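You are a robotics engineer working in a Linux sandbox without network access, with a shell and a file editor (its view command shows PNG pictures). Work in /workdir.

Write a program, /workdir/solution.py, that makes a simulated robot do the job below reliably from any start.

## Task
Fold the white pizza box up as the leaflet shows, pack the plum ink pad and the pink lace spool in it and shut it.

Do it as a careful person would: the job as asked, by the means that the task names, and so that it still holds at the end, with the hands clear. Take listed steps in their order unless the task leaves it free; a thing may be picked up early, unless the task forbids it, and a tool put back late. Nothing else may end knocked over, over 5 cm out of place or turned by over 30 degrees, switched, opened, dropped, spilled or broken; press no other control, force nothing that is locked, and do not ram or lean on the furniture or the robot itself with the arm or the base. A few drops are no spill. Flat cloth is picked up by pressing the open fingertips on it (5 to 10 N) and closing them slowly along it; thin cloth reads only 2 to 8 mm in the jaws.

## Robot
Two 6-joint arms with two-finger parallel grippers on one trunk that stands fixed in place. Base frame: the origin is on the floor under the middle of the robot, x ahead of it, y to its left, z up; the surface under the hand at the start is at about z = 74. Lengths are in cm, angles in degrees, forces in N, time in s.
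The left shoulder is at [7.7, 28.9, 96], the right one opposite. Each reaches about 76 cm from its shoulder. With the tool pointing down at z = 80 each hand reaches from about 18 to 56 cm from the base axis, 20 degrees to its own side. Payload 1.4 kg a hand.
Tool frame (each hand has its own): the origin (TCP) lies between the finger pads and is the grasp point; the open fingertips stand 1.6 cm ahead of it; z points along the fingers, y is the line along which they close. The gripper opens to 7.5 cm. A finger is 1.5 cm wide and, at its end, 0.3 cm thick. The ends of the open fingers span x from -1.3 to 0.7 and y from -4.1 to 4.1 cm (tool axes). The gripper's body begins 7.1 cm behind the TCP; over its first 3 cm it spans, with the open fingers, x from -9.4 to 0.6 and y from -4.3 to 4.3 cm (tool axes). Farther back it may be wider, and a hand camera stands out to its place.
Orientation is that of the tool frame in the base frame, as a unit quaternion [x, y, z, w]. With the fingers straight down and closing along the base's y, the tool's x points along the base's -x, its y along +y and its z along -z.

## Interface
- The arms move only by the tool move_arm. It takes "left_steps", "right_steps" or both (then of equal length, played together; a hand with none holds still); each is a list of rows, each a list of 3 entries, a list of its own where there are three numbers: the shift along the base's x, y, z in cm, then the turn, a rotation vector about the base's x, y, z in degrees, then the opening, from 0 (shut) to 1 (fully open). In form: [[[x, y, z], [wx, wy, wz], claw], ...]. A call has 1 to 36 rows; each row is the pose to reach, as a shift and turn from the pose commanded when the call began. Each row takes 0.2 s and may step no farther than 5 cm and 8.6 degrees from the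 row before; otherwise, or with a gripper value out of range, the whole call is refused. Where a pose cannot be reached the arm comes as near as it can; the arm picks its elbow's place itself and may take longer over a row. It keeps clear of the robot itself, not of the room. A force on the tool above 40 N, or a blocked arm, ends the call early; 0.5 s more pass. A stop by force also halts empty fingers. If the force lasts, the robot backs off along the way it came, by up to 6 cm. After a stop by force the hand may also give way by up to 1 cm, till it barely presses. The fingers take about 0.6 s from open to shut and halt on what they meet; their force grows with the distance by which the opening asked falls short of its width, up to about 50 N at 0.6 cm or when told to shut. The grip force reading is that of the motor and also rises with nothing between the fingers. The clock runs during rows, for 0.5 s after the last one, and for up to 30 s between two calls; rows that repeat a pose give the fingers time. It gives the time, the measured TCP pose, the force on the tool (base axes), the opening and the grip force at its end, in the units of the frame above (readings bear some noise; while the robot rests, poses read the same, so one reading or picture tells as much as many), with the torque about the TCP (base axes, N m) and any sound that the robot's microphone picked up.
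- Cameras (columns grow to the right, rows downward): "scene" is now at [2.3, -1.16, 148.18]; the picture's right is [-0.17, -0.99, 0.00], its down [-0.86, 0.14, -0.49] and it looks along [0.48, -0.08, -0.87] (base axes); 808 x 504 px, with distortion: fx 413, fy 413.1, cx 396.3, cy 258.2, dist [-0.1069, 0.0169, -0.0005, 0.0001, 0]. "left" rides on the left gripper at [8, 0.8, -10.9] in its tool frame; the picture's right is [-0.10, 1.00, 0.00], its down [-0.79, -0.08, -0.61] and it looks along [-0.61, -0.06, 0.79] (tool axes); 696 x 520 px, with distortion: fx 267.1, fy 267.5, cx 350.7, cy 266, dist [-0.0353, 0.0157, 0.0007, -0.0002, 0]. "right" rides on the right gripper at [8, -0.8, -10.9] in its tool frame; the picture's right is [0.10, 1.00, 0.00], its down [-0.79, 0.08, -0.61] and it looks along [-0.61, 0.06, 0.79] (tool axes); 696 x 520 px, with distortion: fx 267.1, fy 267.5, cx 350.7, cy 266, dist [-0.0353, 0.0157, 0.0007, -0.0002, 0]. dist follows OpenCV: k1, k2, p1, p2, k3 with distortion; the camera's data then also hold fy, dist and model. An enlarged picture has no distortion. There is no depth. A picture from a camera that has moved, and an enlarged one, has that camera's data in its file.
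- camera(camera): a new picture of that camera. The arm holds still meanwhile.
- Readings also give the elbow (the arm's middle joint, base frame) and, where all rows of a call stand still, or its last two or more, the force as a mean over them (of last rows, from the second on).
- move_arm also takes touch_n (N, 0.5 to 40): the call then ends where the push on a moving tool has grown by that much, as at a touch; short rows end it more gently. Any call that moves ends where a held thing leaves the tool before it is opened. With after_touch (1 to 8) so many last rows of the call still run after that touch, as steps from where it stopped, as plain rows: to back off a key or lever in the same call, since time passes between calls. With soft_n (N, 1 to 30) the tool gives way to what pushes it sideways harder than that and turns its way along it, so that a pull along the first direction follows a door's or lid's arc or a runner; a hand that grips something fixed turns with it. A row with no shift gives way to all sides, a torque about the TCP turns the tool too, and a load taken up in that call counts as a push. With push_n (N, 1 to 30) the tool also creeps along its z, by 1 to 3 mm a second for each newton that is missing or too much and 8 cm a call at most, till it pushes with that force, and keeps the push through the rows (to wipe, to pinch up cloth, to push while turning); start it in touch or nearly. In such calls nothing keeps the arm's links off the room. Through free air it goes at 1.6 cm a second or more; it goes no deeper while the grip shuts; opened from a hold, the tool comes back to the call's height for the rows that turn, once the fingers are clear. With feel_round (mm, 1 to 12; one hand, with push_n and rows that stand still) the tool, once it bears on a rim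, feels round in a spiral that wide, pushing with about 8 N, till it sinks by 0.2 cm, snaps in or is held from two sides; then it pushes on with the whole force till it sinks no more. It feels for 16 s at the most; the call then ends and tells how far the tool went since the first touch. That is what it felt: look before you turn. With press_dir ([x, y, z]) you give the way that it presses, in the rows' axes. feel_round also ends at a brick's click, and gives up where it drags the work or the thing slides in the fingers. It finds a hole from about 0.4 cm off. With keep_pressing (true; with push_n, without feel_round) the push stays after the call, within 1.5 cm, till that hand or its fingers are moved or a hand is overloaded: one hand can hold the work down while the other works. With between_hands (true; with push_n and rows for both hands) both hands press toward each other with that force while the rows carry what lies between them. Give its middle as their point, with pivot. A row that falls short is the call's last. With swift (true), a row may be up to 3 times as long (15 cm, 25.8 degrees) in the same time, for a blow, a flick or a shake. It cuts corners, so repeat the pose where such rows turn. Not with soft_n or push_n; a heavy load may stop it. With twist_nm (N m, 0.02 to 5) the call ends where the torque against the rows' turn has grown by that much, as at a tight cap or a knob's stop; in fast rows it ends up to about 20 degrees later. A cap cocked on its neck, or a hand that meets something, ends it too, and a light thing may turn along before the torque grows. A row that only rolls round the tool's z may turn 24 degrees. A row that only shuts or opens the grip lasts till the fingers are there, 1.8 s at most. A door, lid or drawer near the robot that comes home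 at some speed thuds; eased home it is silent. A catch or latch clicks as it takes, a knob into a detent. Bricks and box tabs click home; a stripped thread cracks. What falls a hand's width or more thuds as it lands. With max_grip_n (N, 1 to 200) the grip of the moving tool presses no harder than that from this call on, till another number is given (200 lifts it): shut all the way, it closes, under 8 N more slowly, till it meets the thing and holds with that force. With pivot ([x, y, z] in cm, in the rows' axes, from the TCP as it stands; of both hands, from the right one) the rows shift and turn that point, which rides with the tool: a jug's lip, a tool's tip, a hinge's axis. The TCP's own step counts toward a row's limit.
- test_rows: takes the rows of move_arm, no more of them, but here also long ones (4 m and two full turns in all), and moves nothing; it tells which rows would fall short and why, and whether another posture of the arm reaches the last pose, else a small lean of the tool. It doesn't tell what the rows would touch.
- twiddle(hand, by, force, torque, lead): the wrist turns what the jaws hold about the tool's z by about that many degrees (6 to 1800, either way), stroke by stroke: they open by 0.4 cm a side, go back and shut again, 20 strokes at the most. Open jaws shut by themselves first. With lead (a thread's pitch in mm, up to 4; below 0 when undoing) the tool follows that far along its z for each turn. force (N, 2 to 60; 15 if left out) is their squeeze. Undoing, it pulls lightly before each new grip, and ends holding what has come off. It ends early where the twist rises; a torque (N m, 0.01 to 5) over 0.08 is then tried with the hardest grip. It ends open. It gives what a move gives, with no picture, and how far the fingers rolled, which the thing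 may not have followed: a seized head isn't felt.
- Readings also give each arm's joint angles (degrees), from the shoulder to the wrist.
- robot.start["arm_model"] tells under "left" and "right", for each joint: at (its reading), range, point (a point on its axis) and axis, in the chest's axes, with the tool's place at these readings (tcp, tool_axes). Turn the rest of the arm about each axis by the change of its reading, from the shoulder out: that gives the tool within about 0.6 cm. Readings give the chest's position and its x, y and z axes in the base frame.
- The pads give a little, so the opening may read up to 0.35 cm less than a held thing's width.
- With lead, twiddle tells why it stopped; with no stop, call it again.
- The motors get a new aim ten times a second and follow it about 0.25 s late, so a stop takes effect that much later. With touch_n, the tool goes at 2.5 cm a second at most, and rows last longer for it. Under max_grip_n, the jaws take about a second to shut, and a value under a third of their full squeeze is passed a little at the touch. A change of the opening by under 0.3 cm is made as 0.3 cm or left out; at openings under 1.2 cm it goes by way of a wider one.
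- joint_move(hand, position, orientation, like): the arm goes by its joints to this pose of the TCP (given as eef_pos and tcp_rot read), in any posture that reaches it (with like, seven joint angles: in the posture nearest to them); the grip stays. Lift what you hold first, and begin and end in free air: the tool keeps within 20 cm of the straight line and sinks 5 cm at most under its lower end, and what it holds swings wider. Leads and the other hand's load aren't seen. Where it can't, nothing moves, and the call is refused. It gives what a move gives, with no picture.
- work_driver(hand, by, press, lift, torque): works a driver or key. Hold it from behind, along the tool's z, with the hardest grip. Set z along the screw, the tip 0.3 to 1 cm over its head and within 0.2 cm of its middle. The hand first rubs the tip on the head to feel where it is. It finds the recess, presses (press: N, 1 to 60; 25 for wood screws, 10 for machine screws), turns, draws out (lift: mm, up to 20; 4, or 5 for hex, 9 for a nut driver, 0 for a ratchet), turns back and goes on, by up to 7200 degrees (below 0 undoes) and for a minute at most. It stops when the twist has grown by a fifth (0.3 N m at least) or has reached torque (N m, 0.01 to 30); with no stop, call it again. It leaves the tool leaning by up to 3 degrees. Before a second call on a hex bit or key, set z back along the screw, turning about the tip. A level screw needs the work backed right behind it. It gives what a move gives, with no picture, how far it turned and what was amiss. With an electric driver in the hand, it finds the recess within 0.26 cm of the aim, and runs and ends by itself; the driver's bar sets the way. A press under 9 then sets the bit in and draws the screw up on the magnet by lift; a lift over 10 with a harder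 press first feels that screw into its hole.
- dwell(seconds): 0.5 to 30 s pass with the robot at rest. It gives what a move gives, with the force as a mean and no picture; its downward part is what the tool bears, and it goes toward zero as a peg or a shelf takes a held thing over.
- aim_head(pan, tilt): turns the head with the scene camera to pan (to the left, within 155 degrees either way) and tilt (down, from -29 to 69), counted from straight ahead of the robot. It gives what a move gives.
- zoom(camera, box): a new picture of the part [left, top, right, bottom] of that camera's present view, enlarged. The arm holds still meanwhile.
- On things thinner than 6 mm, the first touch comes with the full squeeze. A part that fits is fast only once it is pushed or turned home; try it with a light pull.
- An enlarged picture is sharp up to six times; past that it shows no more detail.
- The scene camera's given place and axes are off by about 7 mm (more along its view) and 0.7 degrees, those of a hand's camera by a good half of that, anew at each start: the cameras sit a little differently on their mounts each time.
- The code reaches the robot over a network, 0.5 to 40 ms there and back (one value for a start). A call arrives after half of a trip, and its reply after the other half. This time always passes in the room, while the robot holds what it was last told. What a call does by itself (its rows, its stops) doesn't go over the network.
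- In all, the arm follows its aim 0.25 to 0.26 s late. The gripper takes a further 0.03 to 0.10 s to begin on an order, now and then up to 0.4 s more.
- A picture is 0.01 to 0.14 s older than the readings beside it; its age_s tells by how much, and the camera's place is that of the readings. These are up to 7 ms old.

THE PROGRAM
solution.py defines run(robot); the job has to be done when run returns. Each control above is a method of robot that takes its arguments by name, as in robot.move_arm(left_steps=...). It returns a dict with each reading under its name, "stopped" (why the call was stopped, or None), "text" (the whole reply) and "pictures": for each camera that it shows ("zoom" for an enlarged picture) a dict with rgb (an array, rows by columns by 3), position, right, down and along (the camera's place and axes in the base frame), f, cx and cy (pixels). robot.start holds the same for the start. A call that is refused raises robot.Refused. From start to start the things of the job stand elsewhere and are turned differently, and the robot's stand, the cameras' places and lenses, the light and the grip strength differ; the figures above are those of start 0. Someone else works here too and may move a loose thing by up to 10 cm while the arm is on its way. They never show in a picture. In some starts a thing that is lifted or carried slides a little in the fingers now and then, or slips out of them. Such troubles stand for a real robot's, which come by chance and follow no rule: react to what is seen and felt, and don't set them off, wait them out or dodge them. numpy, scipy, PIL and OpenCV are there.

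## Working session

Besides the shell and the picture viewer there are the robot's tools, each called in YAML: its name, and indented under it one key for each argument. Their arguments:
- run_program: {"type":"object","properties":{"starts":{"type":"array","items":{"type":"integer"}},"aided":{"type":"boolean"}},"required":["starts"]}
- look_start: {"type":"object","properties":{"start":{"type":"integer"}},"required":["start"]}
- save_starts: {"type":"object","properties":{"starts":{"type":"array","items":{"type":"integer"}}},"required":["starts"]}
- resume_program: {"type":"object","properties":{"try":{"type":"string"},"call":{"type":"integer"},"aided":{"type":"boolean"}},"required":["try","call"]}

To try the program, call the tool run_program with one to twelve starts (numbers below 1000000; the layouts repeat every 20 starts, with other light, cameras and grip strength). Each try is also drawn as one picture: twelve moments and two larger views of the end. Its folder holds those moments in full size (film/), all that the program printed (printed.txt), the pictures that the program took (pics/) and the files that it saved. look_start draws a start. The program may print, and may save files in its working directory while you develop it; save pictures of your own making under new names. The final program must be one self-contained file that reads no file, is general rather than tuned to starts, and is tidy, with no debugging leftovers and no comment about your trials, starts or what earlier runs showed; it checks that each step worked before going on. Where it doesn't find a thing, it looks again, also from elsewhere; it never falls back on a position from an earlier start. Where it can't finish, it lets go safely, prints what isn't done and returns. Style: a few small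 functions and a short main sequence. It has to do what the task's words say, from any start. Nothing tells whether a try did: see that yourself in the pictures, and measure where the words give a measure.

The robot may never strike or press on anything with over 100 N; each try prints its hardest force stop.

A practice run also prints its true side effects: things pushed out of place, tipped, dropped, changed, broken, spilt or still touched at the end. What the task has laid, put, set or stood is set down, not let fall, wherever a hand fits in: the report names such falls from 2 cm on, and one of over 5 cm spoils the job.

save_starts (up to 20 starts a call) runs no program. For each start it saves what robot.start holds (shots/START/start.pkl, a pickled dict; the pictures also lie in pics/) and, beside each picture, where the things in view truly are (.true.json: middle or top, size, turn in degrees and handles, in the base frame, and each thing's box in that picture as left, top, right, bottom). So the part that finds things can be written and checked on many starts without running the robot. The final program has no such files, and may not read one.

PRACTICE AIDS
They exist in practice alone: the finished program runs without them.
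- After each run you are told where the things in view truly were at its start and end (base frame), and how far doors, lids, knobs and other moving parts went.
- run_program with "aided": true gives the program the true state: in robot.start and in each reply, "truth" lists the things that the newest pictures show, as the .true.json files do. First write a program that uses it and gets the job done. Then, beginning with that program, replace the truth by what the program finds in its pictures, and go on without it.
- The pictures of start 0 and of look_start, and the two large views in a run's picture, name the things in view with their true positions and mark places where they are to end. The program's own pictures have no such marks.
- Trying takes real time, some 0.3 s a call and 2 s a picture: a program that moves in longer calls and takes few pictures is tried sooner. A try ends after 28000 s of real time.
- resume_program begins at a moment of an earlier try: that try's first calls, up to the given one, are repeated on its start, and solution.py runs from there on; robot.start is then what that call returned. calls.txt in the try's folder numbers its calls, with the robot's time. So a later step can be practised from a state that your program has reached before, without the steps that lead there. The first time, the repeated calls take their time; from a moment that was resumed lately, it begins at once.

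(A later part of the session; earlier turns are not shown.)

```bash
cd /workdir && cat src/c_cell.py
```

```text
# ---------------------------------------------------------------- the robot and what it knows

Way = namedtuple("Way", "p R opening tip force")
Hold = namedtuple("Hold", "hand way")
WORLD = box_at(0, 0, 0)
SWING_SHARES = (0, 0.06, 0.12, 0.2, 0.3, 0.42)
ROOMY_PLACES = np.array([[40.0, 6.0, 0.0], [40.0, 14.0, -16.0]])


class Stopped(Exception):
    """A move did not end as planned; the step has to be begun anew."""


def way_in(frame, point, R, opening=0.0, finger=0, force=(0, 0, 0), part=TIP):
    """A way point: a finger's tip (0: the middle between both) at this point, pressing with this force."""
    tip, R = part + finger * opening / 2 * Y, frame[1] @ R
    return Way(frame[0] + frame[1] @ point - R @ tip, R, opening, tip, frame[1] @ force)


def in_step(ways):
    """Pairs up the hands' way points; a hand that has run out of them stays at its last."""
    count = max(map(len, ways.values()))
    return [{hand: own[min(i, len(own) - 1)] for hand, own in ways.items()} for i in range(count)]


def parked(hand):
    return way_in(WORLD, (30, 42 * SIGN[hand], 22), attitude(140 * SIGN[hand]), OPEN)


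class Cell:
    def __init__(self, robot):
        self.robot, self.reply = robot, robot.start
        self.model = {hand: ArmModel(hand) for hand in HANDS}
        self.aim = {hand: self.read(hand) for hand in HANDS}
        self.opening, self.unsure = dict.fromkeys(HANDS, OPEN), set(HANDS)
        self.box, self.angles = box_at(*ROOMY_PLACES[0]), dict.fromkeys(PANELS, 0.0)
        self.eye, self.obstacles, self.distances, self.table_edge = None, np.zeros(GRID.shape[:2], np.uint8), None, 0.0
        self.white, self.bare, self.items, self.clicks = 1.0, None, {}, 0
        self.hold = self.pinch = self.in_hand = None

    def call(self, control, **arguments):
        try:
            self.reply = {**self.reply, **getattr(self.robot, control)(**arguments)}
        except self.robot.Refused as why:
            raise Stopped(why) from why
        self.clicks += self.reply["text"].count("click")
        return self.reply

    def wait(self, seconds):
        self.call("dwell", seconds=seconds)

    def read(self, hand):
        return np.array(self.reply[hand + "_eef_pos"], float), Rotation.from_quat(self.reply[hand + "_tcp_rot"]).as_matrix()

    def width(self, hand):
        return self.reply[hand + "_width"]

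    def check_grip(self, hand, what, width, tolerance=0.8):
        if abs(self.width(hand) - width) > tolerance:
            raise Stopped(f"the {what} is not in the fingers")

    def feel(self, hand, tip):
        """Where this point of the tool truly is and the force that it exerts, from the joints' give."""
        q = joints(hand, *self.read(hand))
        give = joints(hand, *self.aim[hand]) - q
        p, R = self.model[hand].tool(q - give * SERVO / FLEX)
        weight = np.array([1, 1, 1, 7, 7, 7])
        return p + R @ tip, np.linalg.lstsq(torques(hand, q, tip, np.eye(3)) * weight[:, None], weight * SERVO * np.radians(give), rcond=None)[0]

    def miss(self, hand, way):
        """How far the fingertip is from this way point."""
        return math.dist(self.feel(hand, way.tip)[0], way.p + way.R @ way.tip)

    def way(self, *arguments, **options):
        return way_in(self.box, *arguments, **options)

    def in_reach(self, hand, way):
        """The way point with the fingers pointed outward till the elbow is well bent, and clear of the joints' ends."""
        model = self.model[hand]
        for _ in range(15):
            q = joints(hand, *model.order(way))
            if q[2] > BENT and q[3] < LIMITS[3, 1] - 4:
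                break
            way = way._replace(R=turn(-3 * links(hand, q).axes[1]) @ way.R)
        return Way(*model.tool(np.clip(q, LIMITS[:, 0] + 4, LIMITS[:, 1] - 4)), *way[2:])

    def swing(self, hand, way):
        """Way points that take the hand to this one by an even turn of its joints."""
        model = self.model[hand]
        start, end = joints(hand, *self.aim[hand]), joints(hand, *model.order(way))
        stops = np.linspace(start, end, int(abs(end - start).max() / 7) + 2)[1:-1]
        return [Way(*model.tool(q), way.opening, TIP, np.zeros(3)) for q in stops] + [way]

    def move(self, ways, cm=3.0, deg=7.5, **options):
        """Takes each hand through its way points, at most cm and deg a row."""
        goals = [{hand: (*self.model[hand].order(way), way.opening) for hand, way in stage.items()} for stage in in_step(ways)]
        for _ in range(12):
            rows = self.rows_through(goals, cm, deg)
            goals = self.play(rows[:36], options) + rows[36:]
            if not goals:
                return
        raise Stopped("the move does not come to an end")

    def rows_through(self, goals, cm, deg):
        rows, last, goal = [], dict(self.aim), {}
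        for change in goals:
            goal = {**goal, **change}
            legs = {hand: (p - last[hand][0], turn_of(R @ last[hand][1].T)) for hand, (p, R, _) in goal.items()}
            count = max(1, *(math.ceil(max(np.linalg.norm(shift) / cm, np.linalg.norm(spin) / deg) - 1e-3) for shift, spin in legs.values()))
            rows += [{hand: (last[hand][0] + shift * i / count, turn(spin * i / count) @ last[hand][1], goal[hand][2])
                      for hand, (shift, spin) in legs.items()} for i in range(1, count + 1)]
            last.update(goal)
        return rows

    def play(self, rows, options):
        """One call of move_arm. Returns the rows that are left if it ended because card slid out of the jaws."""
        steps = {hand + "_steps": [[(row[hand][0] - self.aim[hand][0]).tolist(), turn_of(row[hand][1] @ self.aim[hand][1].T).tolist(),
                                    min(row[hand][2] / OPEN, 1.0)] for row in rows] for hand in rows[0]}
        reply = self.call("move_arm", **steps, **options)
        short = re.search(r"out of reach.*?row (\d+).*", reply["text"])
        for row in rows[:int(short[1]) - 1] if short else rows:
            self.aim.update({hand: goal[:2] for hand, goal in row.items()})
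        self.opening.update({hand: goal[2] for hand, goal in rows[-1].items()})
        meant = {hand: (*self.aim[hand], self.opening[hand]) for hand in HANDS}
        if reply["stopped"]:
            self.aim = {hand: self.read(hand) for hand in HANDS}
        if reply["stopped"] or short:
            self.unsure = set(HANDS)
        if reply["stopped"] and "left the tool" in reply["stopped"]:
            row = re.search(r"row (\d+)", reply["stopped"])
            return [{**meant, **rest} for rest in rows[min(int(row[1]) if row else 36, len(rows)) - 1:]]
        if reply["stopped"] or short:
            raise Stopped(reply["stopped"] or short[0])
        return []

    def go(self, hand, ways, **options):
        self.move({hand: ways}, **options)

    def park(self, *hands):
        """Takes the hands aside. After a stop only a move by the joints makes the commanded pose known again."""
        self.move({hand: self.swing(hand, parked(hand)) for hand in hands}, cm=4.5, deg=8.4)
        for hand in sorted(self.unsure & set(hands)):
            p, R = self.aim[hand]
            with suppress(Stopped):
                self.call("joint_move", hand=hand, position=p.tolist(), orientation=Rotation.from_matrix(R).as_quat().tolist())
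                self.unsure.remove(hand)

    def touch(self, hand, way):
        """Lowers the fingertip on to the surface at this way point and corrects the arm's height by it."""
        in_air = np.clip(self.feel(hand, way.tip)[1][2], -4, 0)
        for depth in np.arange(0, 1.7, 0.2):
            self.go(hand, [way._replace(p=way.p - depth * UP)] * 2, cm=0.4)
            tip, force = self.feel(hand, way.tip)
            if force[2] < in_air - 6:
                self.model[hand].x[2] -= tip[2] - (way.p + way.R @ way.tip)[2]
                return
        raise Stopped("nothing under the fingertip")

    def picture(self, around, half=120):
        """An enlarged picture of these points from the head."""
        pixels = self.eye.pixels(around)
        size = np.array(self.eye.image.shape[1::-1])
        half = min(max(half, *((np.ptp(pixels, axis=0) / 2 + 18) * [1, 1.6])), 300) * np.array([1, 1 / 1.6])
        middle = np.clip((pixels.min(0) + pixels.max(0)) / 2, half, size - half)
        reply = self.call("zoom", camera="scene", box=[int(edge) for edge in (*(middle - half), *(middle + half))])
        return Camera(reply["pictures"]["zoom"]).at(self.eye.p, self.eye.R)

    def hidden(self, cam):
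        return hidden_by_robot(cam, [links(hand, joints(hand, *self.read(hand))) for hand in HANDS])

    def evidence(self, cam):
        return card_evidence(cam, self.hidden(cam), self.white)

    def look(self, *free, **expected):
        """Measures the box's place and the named creases anew; returns how far the box has moved."""
        before, place, angles = corners(self.box, {})[:4], place_of(self.box), {**self.angles, **expected}
        for tries in range(4):
            lost = tries == 1 and fit < 0.9
            cam = self.picture(corners(box_at(*place), angles), 220 if lost else 120)
            rows, columns = np.array([(20, 90), (20, 170), (80, 90), (80, 170)]).T
            lift = cv2.getPerspectiveTransform(np.float32([columns, rows]).T.copy(), np.float32(cam.pixels(GRID[rows, columns])))
            faces, backdrop = self.evidence(cam), cv2.warpPerspective(self.obstacles, lift, cam.image.shape[1::-1])
            if lost:
                place, angles = search_box(cam, faces, backdrop, place_of(self.box), {**self.angles, **expected}), {**self.angles, **expected}
            found, bent, fit = fit_box(cam, faces, backdrop, place, angles, [*free, *expected])
            settled, place, angles = math.dist(found[:2], place[:2]) < 2 and not lost, found, {**angles, **bent}
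            if settled and fit > 0.8:
                self.box, self.angles = box_at(*place), angles
                return np.linalg.norm(corners(self.box, {})[:4] - before, axis=1).max()
        raise Stopped("the box does not look as it should")

    def make_sure(self):
        """Ends the step if the box is no longer where the hands are heading."""
        if self.look() > 1.5:
            raise Stopped("the box has been moved")

    def clearance(self, points, berth=0.0):
        """How far each point is from the leaflet, which leans back, and from the items with this berth round them."""
        height = points[:, 2] - TABLE
        cells = (points[:, :2] - 0.45 * height[:, None] * [1, 0] - GRID[0, 0, :2]) / CELL
        gaps = [0.9 * map_coordinates(self.distances, cells.T, order=1, mode="nearest")]
        for item, place in self.items.values():
            beside = abs((points - [*place[:2], TABLE]) @ turn(place[2] * UP))[:, :2] - item.rim.max(0)[:2]
            gaps.append(np.maximum(beside.max(1) - berth, height - item.height - 3 * berth))
        return np.min(gaps, axis=0)


class Rehearsal(Cell):
    """Takes down the poses of a step without moving, to judge where the box should lie for it."""

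    def __init__(self, cell, act, berth=0.0, refusals=""):
        self.__dict__.update(cell.__dict__, angles=dict(cell.angles), stages=[{}], latest={}, swung=[], shapes=[], berth=berth)
        self.caution = {limit: 1.5 * refusals.count(words) for limit, words in (("trunk", "body"), ("arms", "other arm"), ("joints", "joint"))}
        self.look()
        act(self)

    def call(self, control, **arguments):
        return self.reply

    def swing(self, hand, way):
        self.swung.append(way)
        return [way]

    def move(self, ways, **options):
        stages = in_step(ways)
        self.latest = stages[-1]
        for stage in stages:
            known = self.stages[-1]
            change = max(np.linalg.norm(way.p - known[hand].p) / 3 + np.linalg.norm(way.R - known[hand].R) / 0.5
                         + np.linalg.norm(way.force - known[hand].force) / 8 if hand in known else 9 for hand, way in stage.items())
            if change > (0.3 if stage is stages[-1] else 1):
                self.stages.append({**known, **stage})

    def park(self, *hands):
        self.swung += [way for hand, way in self.stages[-1].items() if hand in hands]
        self.stages.append({hand: way for hand, way in self.stages[-1].items() if hand not in hands})

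    def check_grip(self, *expected):
        pass

    def touch(self, hand, way):
        self.go(hand, [way])

    def feel(self, hand, tip):
        way = self.latest[hand]
        return way.p + way.R @ tip, way.force

    def look(self, *free, **expected):
        self.angles.update(expected)
        self.shapes.append(skin_of(WORLD, self.angles) - WORLD[0])
        return 0.0

    def margins(self, place):
        """The room (about in cm) that the step has with the box at this place, by what limits it."""
        box = box_at(*place)
        R = box[1] @ self.box[1].T
        shape = np.vstack(self.shapes) @ box[1].T + box[0]
        found = {"table": [place[0] - 5.5 - self.table_edge + 1], "things": [self.clearance(shape, self.berth).min()],
                 "joints": [], "trunk": [], "arms": [9]}
        solids = {}
        for stage in self.stages:
            for hand, way in stage.items():
                if id(way) not in solids:
                    there = way._replace(p=box[0] + R @ (way.p - self.box[0]), R=R @ way.R, force=R @ way.force)
                    solids[id(way)] = self.judge(hand, there, any(way is other for other in self.swung), found)
            if len(stage) == 2:
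                found["arms"] += [gap_between(*pair) - 0.7 for pair in zip(*(solids[id(way)] for way in stage.values()))]
        return {limit: min(values) - self.caution.get(limit, 0) for limit, values in found.items()}

    def judge(self, hand, way, swung, found):
        """Notes the room that the arm has at a way point and on its swing there. Returns its spheres, as told and as they truly are."""
        told, true, rest = (joints(hand, *pose) for pose in (self.model[hand].order(way), way[:2], parked(hand)[:2]))
        found["table"].append(2 + (way.p[0] - self.table_edge - 1) * np.clip(-way.force[2] / 8, 0, 1))
        found["joints"].append((within_limits(told) / [3, 3, 7, 3, 3, 3]).min() - math.dist(links(hand, true).p, way.p))
        told, true = (spheres(hand, [q + share * (rest - q) for share in (SWING_SHARES if swung else (0,))], way.opening) for q in (told, true))
        for centres, radii in (told, true):
            beyond = centres[:, ::2] - TRUNK_CORNER
            found["trunk"].append((np.hypot(*np.maximum(beyond, 0).T) + np.minimum(beyond.max(1), 0) - radii).min() - 1.1)
        found["things"].append((self.clearance(true[0], 1) - true[1]).min())
        return told, true

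    def best_place(self):
        """Where the box lies now if there is room enough, else the nearest place with more of it."""
        here = place_of(self.box)

        def crowding(place):
            room = np.array(list(self.margins(place).values()))
            detour = np.linalg.norm((place - np.array([here, ROOMY_PLACES[0]])) * [1, 1, 0.3], axis=1).sum()
            return np.log(np.exp(-2 * room).sum() + 0.4) / 2 + 0.008 * detour + (place[2] / 45) ** 4

        if min(self.margins(here).values()) > 0.9:
            return here
        start = min(here, *ROOMY_PLACES, key=crowding)
        simplex = np.vstack([start, start + np.diag([4, -5, 10])])
        best = minimize(crowding, start, method="Nelder-Mead", options=dict(initial_simplex=simplex, maxfev=70, xatol=0.4, fatol=0.01))
        return best.x if best.fun < crowding(here) - 0.1 else here
```

View /workdir/dev/sheet.png

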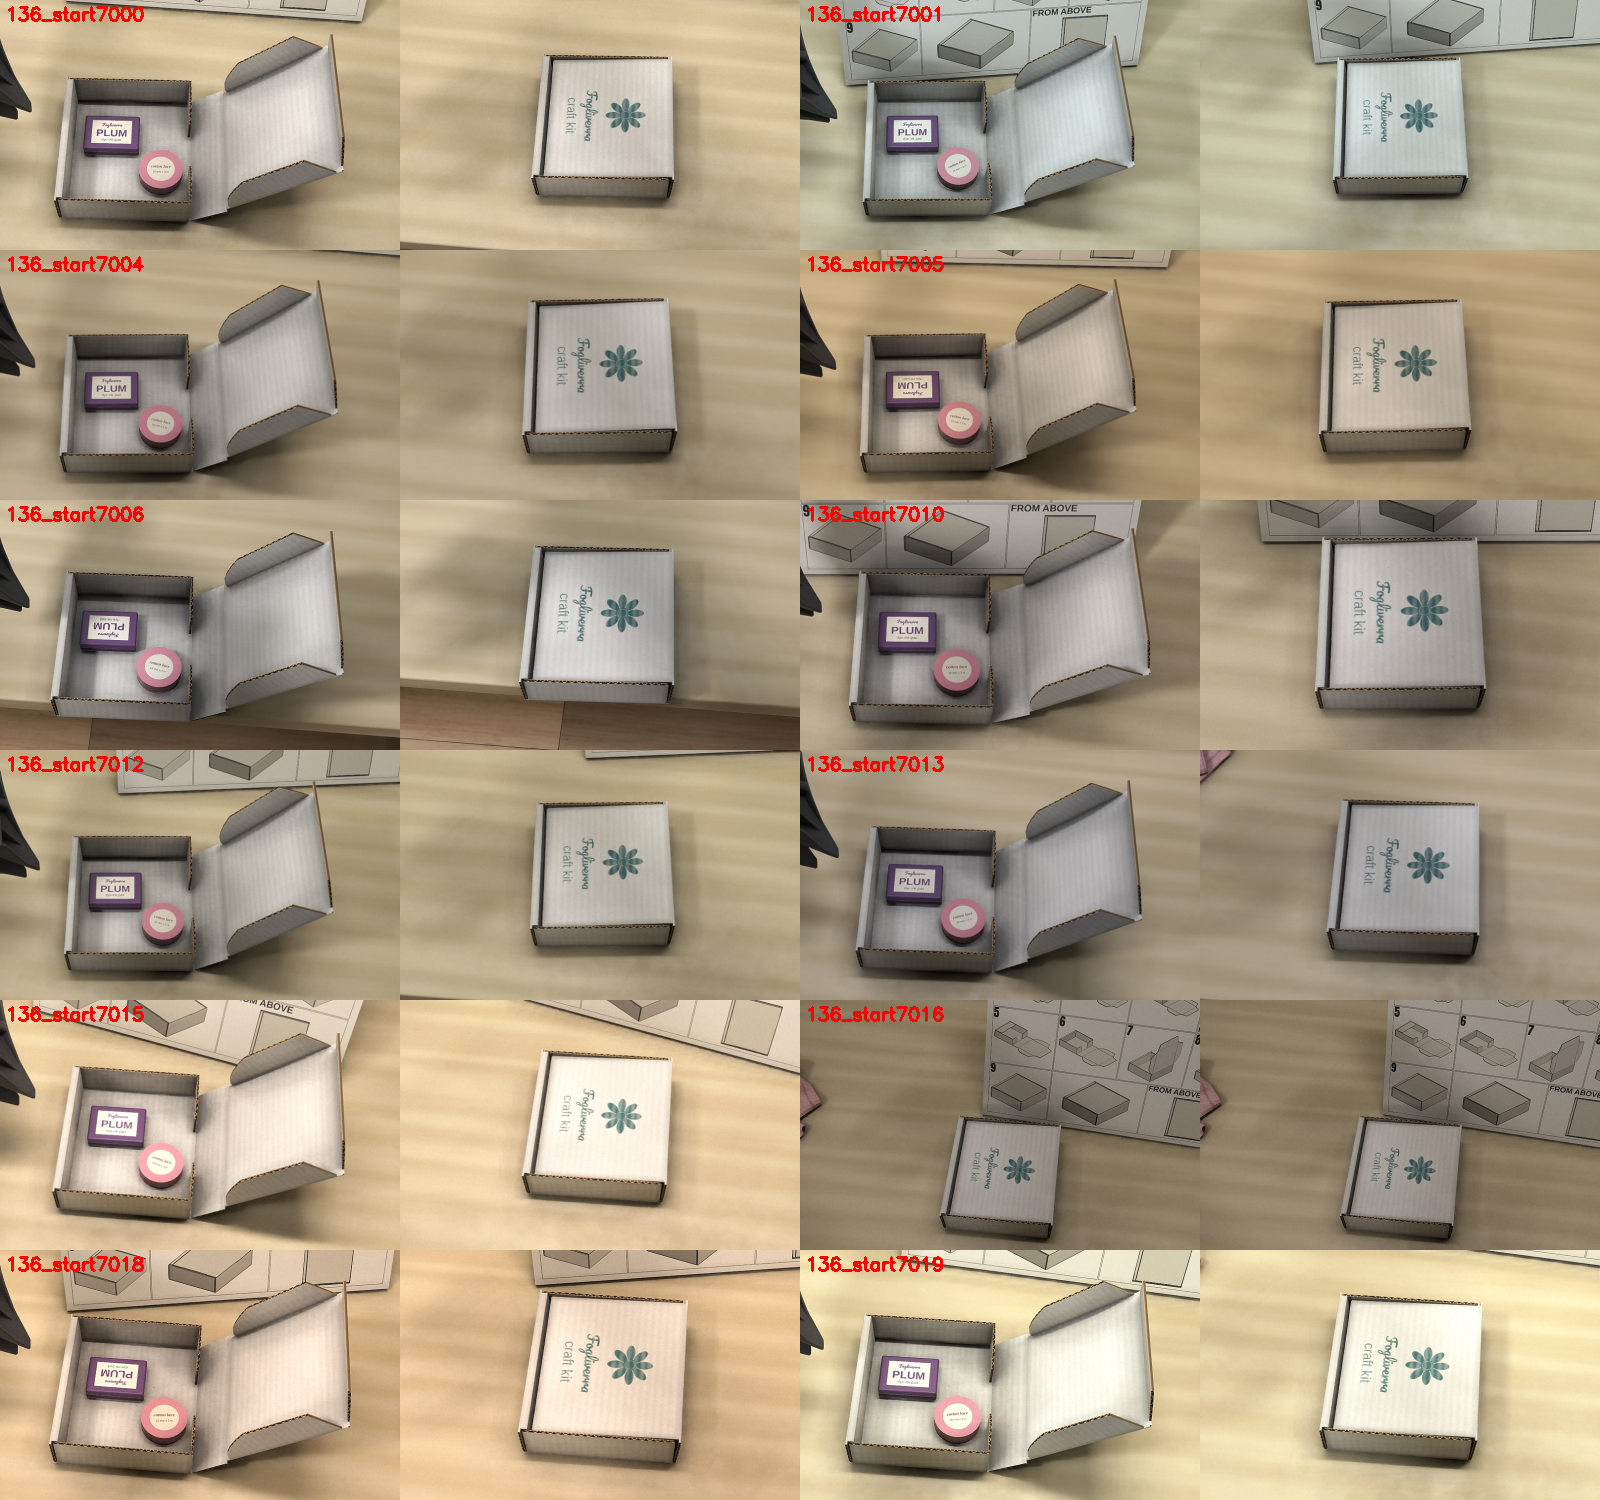

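```bash
cd /workdir && ls -d */136* 2>/dev/null | head -20; ls; cat dev/load.py; cat dev/sheet.py; cat dev/b.py
```

```text
runs/136_start7000
runs/136_start7001
runs/136_start7004
runs/136_start7005
runs/136_start7006
runs/136_start7010
runs/136_start7012
runs/136_start7013
runs/136_start7015
runs/136_start7016
runs/136_start7018
runs/136_start7019
__pycache__
bak
dev
pics
runs
shots
solution.py
src
start0
"""exec this to get the final program's names (offline work)"""
import sys,pickle,json,glob,time
_src=''.join(open(f).read() for f in sorted(glob.glob('/workdir/src/*.py')))
open('/tmp/all.py','w').write(_src)
exec(compile(_src,'/tmp/all.py','exec'))
np.set_printoptions(precision=2,suppress=True,linewidth=200)
class Dummy:
    start=pickle.load(open('/workdir/shots/17/start.pkl','rb'))
def states():
    """(step, angles before) through the job"""
    c=Cell(Dummy()); c.distances=np.full(GRID.shape[:2],50.0); out=[]
    for st in [*sum(tray_stages(),[]),*LID_STEPS,SHUT]:
        if 'bend the near' in st.what: continue
        out.append((st,dict(c.angles)))
        c.clicks=2*('front' in c.angles and c.angles['front']>85); r=Rehearsal(c,partial(st.act,attempt=0)); c.angles=r.angles
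        if 'crease the far' in st.what: c.angles['near']=32
        if 'lift the front' in st.what: c.angles['front']=3
    return out
import zlib
def pic(path):
    p=json.load(open(path[:-4]+'.json')); p['rgb']=cv2.imread(path)[...,::-1].copy(); return p
def cell_of(run,tag='ready'):
    d=pickle.loads(zlib.decompress(pickle.load(open(glob.glob(f'/workdir/runs/{run}')[0]+'/marks.pkl','rb'))[tag])); cell=Cell(Dummy())
    for h,(x,droop) in d.pop("x").items(): cell.model[h].x=x
    cell.eye=Camera.__new__(Camera); cell.eye.__dict__.update(d.pop("eye"),image=np.zeros((504,808,3),np.float32))
    cell.items={n:(PAD if n==PAD.name else SPOOL,p) for n,p in d.pop("items").items()}; d.pop('calls'); cell.__dict__.update(d); cell.pinch=None; return cell
def log_of(run): return pickle.load(open(glob.glob(f'/workdir/runs/{run}')[0]+'/log.pkl','rb'))
def sheet(ims,cols=3,w=530,out='/tmp/a.png'):
    ims=[cv2.imread(p) if isinstance(p,str) else np.ascontiguousarray(p[...,::-1]) for p in ims]
    ims=[cv2.resize(i,(w,int(w*i.shape[0]/i.shape[1])),interpolation=cv2.INTER_AREA) for i in ims]
    h=max(i.shape[0] for i in ims); S=np.zeros(((len(ims)+cols-1)//cols*h,cols*w,3),np.uint8)
    for k,i in enumerate(ims): S[k//cols*h:k//cols*h+i.shape[0],k%cols*w:(k%cols+1)*w]=i
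    cv2.imwrite(out,S)
import functools
@functools.lru_cache
def white_of(run):
    d=glob.glob(f'/workdir/runs/{run}')[0]; w=Camera(pic(sorted(glob.glob(d+'/pics/*zoom.png'))[0])).whiteness(); w=w[(w>.7)&(w<1.15)]
    c=np.percentile(w,90)
    for _ in range(2): c=np.median(w[w>0.93*c])
    return c
def look_data(run,n):
    """camera, evidence, cell args of the look that ended at call n"""
    log,looks=log_of(run); d=glob.glob(f'/workdir/runs/{run}')[0]
    k,p,R,args,out=[l for l in looks if l[0]==n][-1]
    i=[j for j,l in enumerate(looks) if l[0]==n][-1]
    zs=sorted(glob.glob(d+'/pics/*zoom.png'),key=lambda s:int(s.split('/')[-1].split('_')[0])); allz=[x[0] for x in log if x[1]=='zoom']
    cam=Camera(pic(zs[len(zs)-len(allz)+allz.index(n)])).at(p,R)
    r=[x[4] for x in log if x[0]==n][0]
    arms=[links(h,joints(h,np.array(r[h+'_eef_pos']),Rotation.from_quat(r[h+'_tcp_rot']).as_matrix())) for h in HANDS]
    return cam,card_evidence(cam,hidden_by_robot(cam,arms),white_of(run)),args,out,r
def overlay(cam,ev,place,angles):
    im=np.clip(cam.image,0,255).astype(np.uint8); m=drawn(cam,box_at(*place),angles,np.zeros(ev.shape,np.uint8))&3
    e=np.dstack([(127+120*ev).astype(np.uint8)]*3); cv2.drawContours(e,cv2.findContours(m,cv2.RETR_LIST,cv2.CHAIN_APPROX_NONE)[0],-1,(255,0,0),1)
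    return im,e
def true_box(r):
    t=r.get('truth') or []; t=t['things'] if isinstance(t,dict) else t
    b=[x for x in t if x['name']=='white pizza box'][0]
    return np.array([*b['centre'][:2],(b['yaw']+360)%360-180])
def backdrop_of(cam,obst):
    rows, columns = np.array([(20, 90), (20, 170), (80, 90), (80, 170)]).T
    lift = cv2.getPerspectiveTransform(np.float32([columns, rows]).T.copy(), np.float32(cam.pixels(GRID[rows, columns])))
    return cv2.warpPerspective(cv2.morphologyEx(obst,cv2.MORPH_CLOSE,np.ones((1,31))), lift, cam.image.shape[1::-1])
import sys,glob,cv2,numpy as np
rows=[]
for d in sorted(sum((glob.glob(f'/workdir/runs/{p}*') for p in sys.argv[1:]),[])):
    zs=sorted(glob.glob(d+'/pics/*zoom.png'),key=lambda s:int(s.split('/')[-1].split('_')[0]))
    ims=[cv2.resize(cv2.imread(z),(400,250),interpolation=cv2.INTER_AREA) for z in (zs[-2],zs[-1])]
    cv2.putText(ims[0],d.split('/')[-1],(5,20),0,0.6,(0,0,255),2); rows.append(np.hstack(ims))
if len(rows)%2: rows.append(rows[0]*0)
cv2.imwrite('/workdir/dev/sheet.png',np.vstack([np.hstack(rows[i:i+2]) for i in range(0,len(rows),2)]))
#!/usr/bin/env python3
"""b.py exp.py [rundir tag]: src + dev layer + experiment -> solution.py"""
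import sys,glob,pickle,base64,zlib
src=''.join(open(f).read() for f in sorted(glob.glob('/workdir/src/*.py')))+open('/workdir/dev/debug.py').read()
state=None
if len(sys.argv)>2:
    blob=pickle.load(open(glob.glob(f'/workdir/runs/{sys.argv[2]}')[0]+'/marks.pkl','rb'))[sys.argv[3]]
    state=base64.b64encode(blob); print('resume call',pickle.loads(zlib.decompress(blob))['calls'],len(state))
src+=f'STATE={state!r}\n'+open('/workdir/dev/'+sys.argv[1]).read()
compile(src,'solution.py','exec'); open('/workdir/solution.py','w').write(src)
```

```bash
cd /workdir/runs/136_start7016 && cat printed.txt | cut -c1-260; sed -n '480,525p' calls.txt | cut -c1-330; ls pics | grep zoom.png | sort -n | tail -22 | tr '\n' ' '
```

```text
Broke off an attempt to shut the lid: stopped in row 5 (right hand): the force on the tool passed its limit at 40 N (the readings are from after the stop); the commanded pose is now the measured one
Broke off an attempt to shut the lid: out of reach, approached as far as the arm can: row 26 (row 26: joint 6 at its end (1 is at the shoulder); short by 1.3 cm and 6.0 degrees)
Broke off an attempt to shut the lid: out of reach, approached as far as the arm can: row 26 (row 26: joint 6 at its end (1 is at the shoulder); short by 1.3 cm and 5.0 degrees)
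Broke off an attempt to shut the lid: out of reach, approached as far as the arm can: row 26 (row 26: joint 6 at its end (1 is at the shoulder); short by 1.3 cm and 5.0 degrees)
Broke off an attempt to shut the lid: out of reach, approached as far as the arm can: row 26 (row 26: joint 6 at its end (1 is at the shoulder); short by 1.4 cm and 6.0 degrees)
Broke off an attempt to shut the lid: out of reach, approached as far as the arm can: row 26 (row 26: joint 6 at its end (1 is at the shoulder); short by 1.2 cm and 5.0 degrees)
Broke off an attempt to shut the lid: out of reach, approached as far as the arm can: row 26 (row 26: joint 6 at its end (1 is at the shoulder); short by 1.3 cm and 5.0 degrees)
Not done: shut the lid, and what comes after it.
480 1213.0 s move_arm
481 1213.0 s zoom
482 1217.5 s move_arm
483 1217.5 s zoom
484 1222.6 s move_arm
485 1225.1 s move_arm
486 1227.1 s move_arm
487 1229.8 s move_arm
488 1230.7 s move_arm
489 1234.0 s move_arm
490 1236.0 s move_arm
491 1237.9 s move_arm
492 1240.2 s move_arm
493 1242.2 s move_arm
494 1245.5 s move_arm
495 1249.0 s move_arm
496 1249.8 s joint_move
497 1252.1 s move_arm
498 1254.2 s move_arm
499 1254.9 s joint_move
500 1254.9 s zoom
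501 1268.9 s move_arm
502 1269.6 s move_arm
503 1270.4 s joint_move
504 1272.9 s move_arm
505 1278.2 s move_arm
506 1278.9 s joint_move
507 1278.9 s zoom
508 1290.4 s move_arm
509 1291.1 s move_arm
510 1291.8 s joint_move
511 1294.5 s move_arm
512 1299.9 s move_arm
513 1300.6 s joint_move
514 1300.6 s zoom
515 1311.5 s move_arm
516 1312.2 s move_arm
517 1313.0 s joint_move
518 1315.5 s move_arm
519 1320.9 s move_arm
520 1321.6 s joint_move
521 1321.6 s zoom
522 1334.5 s move_arm
523 1335.3 s move_arm
524 1336.0 s joint_move
525 1338.5 s move_arm
500_zoom.png 511_zoom.png 512_zoom.png 513_zoom.png 514_zoom.png 515_zoom.png 526_zoom.png 527_zoom.png 528_zoom.png 529_zoom.png 530_zoom.png 533_zoom.png 537_zoom.png 540_zoom.png 542_zoom.png 559_zoom.png 567_zoom.png 574_zoom.png 581_zoom.png 589_zoom.png 596_zoom.png 603_zoom.png 
```

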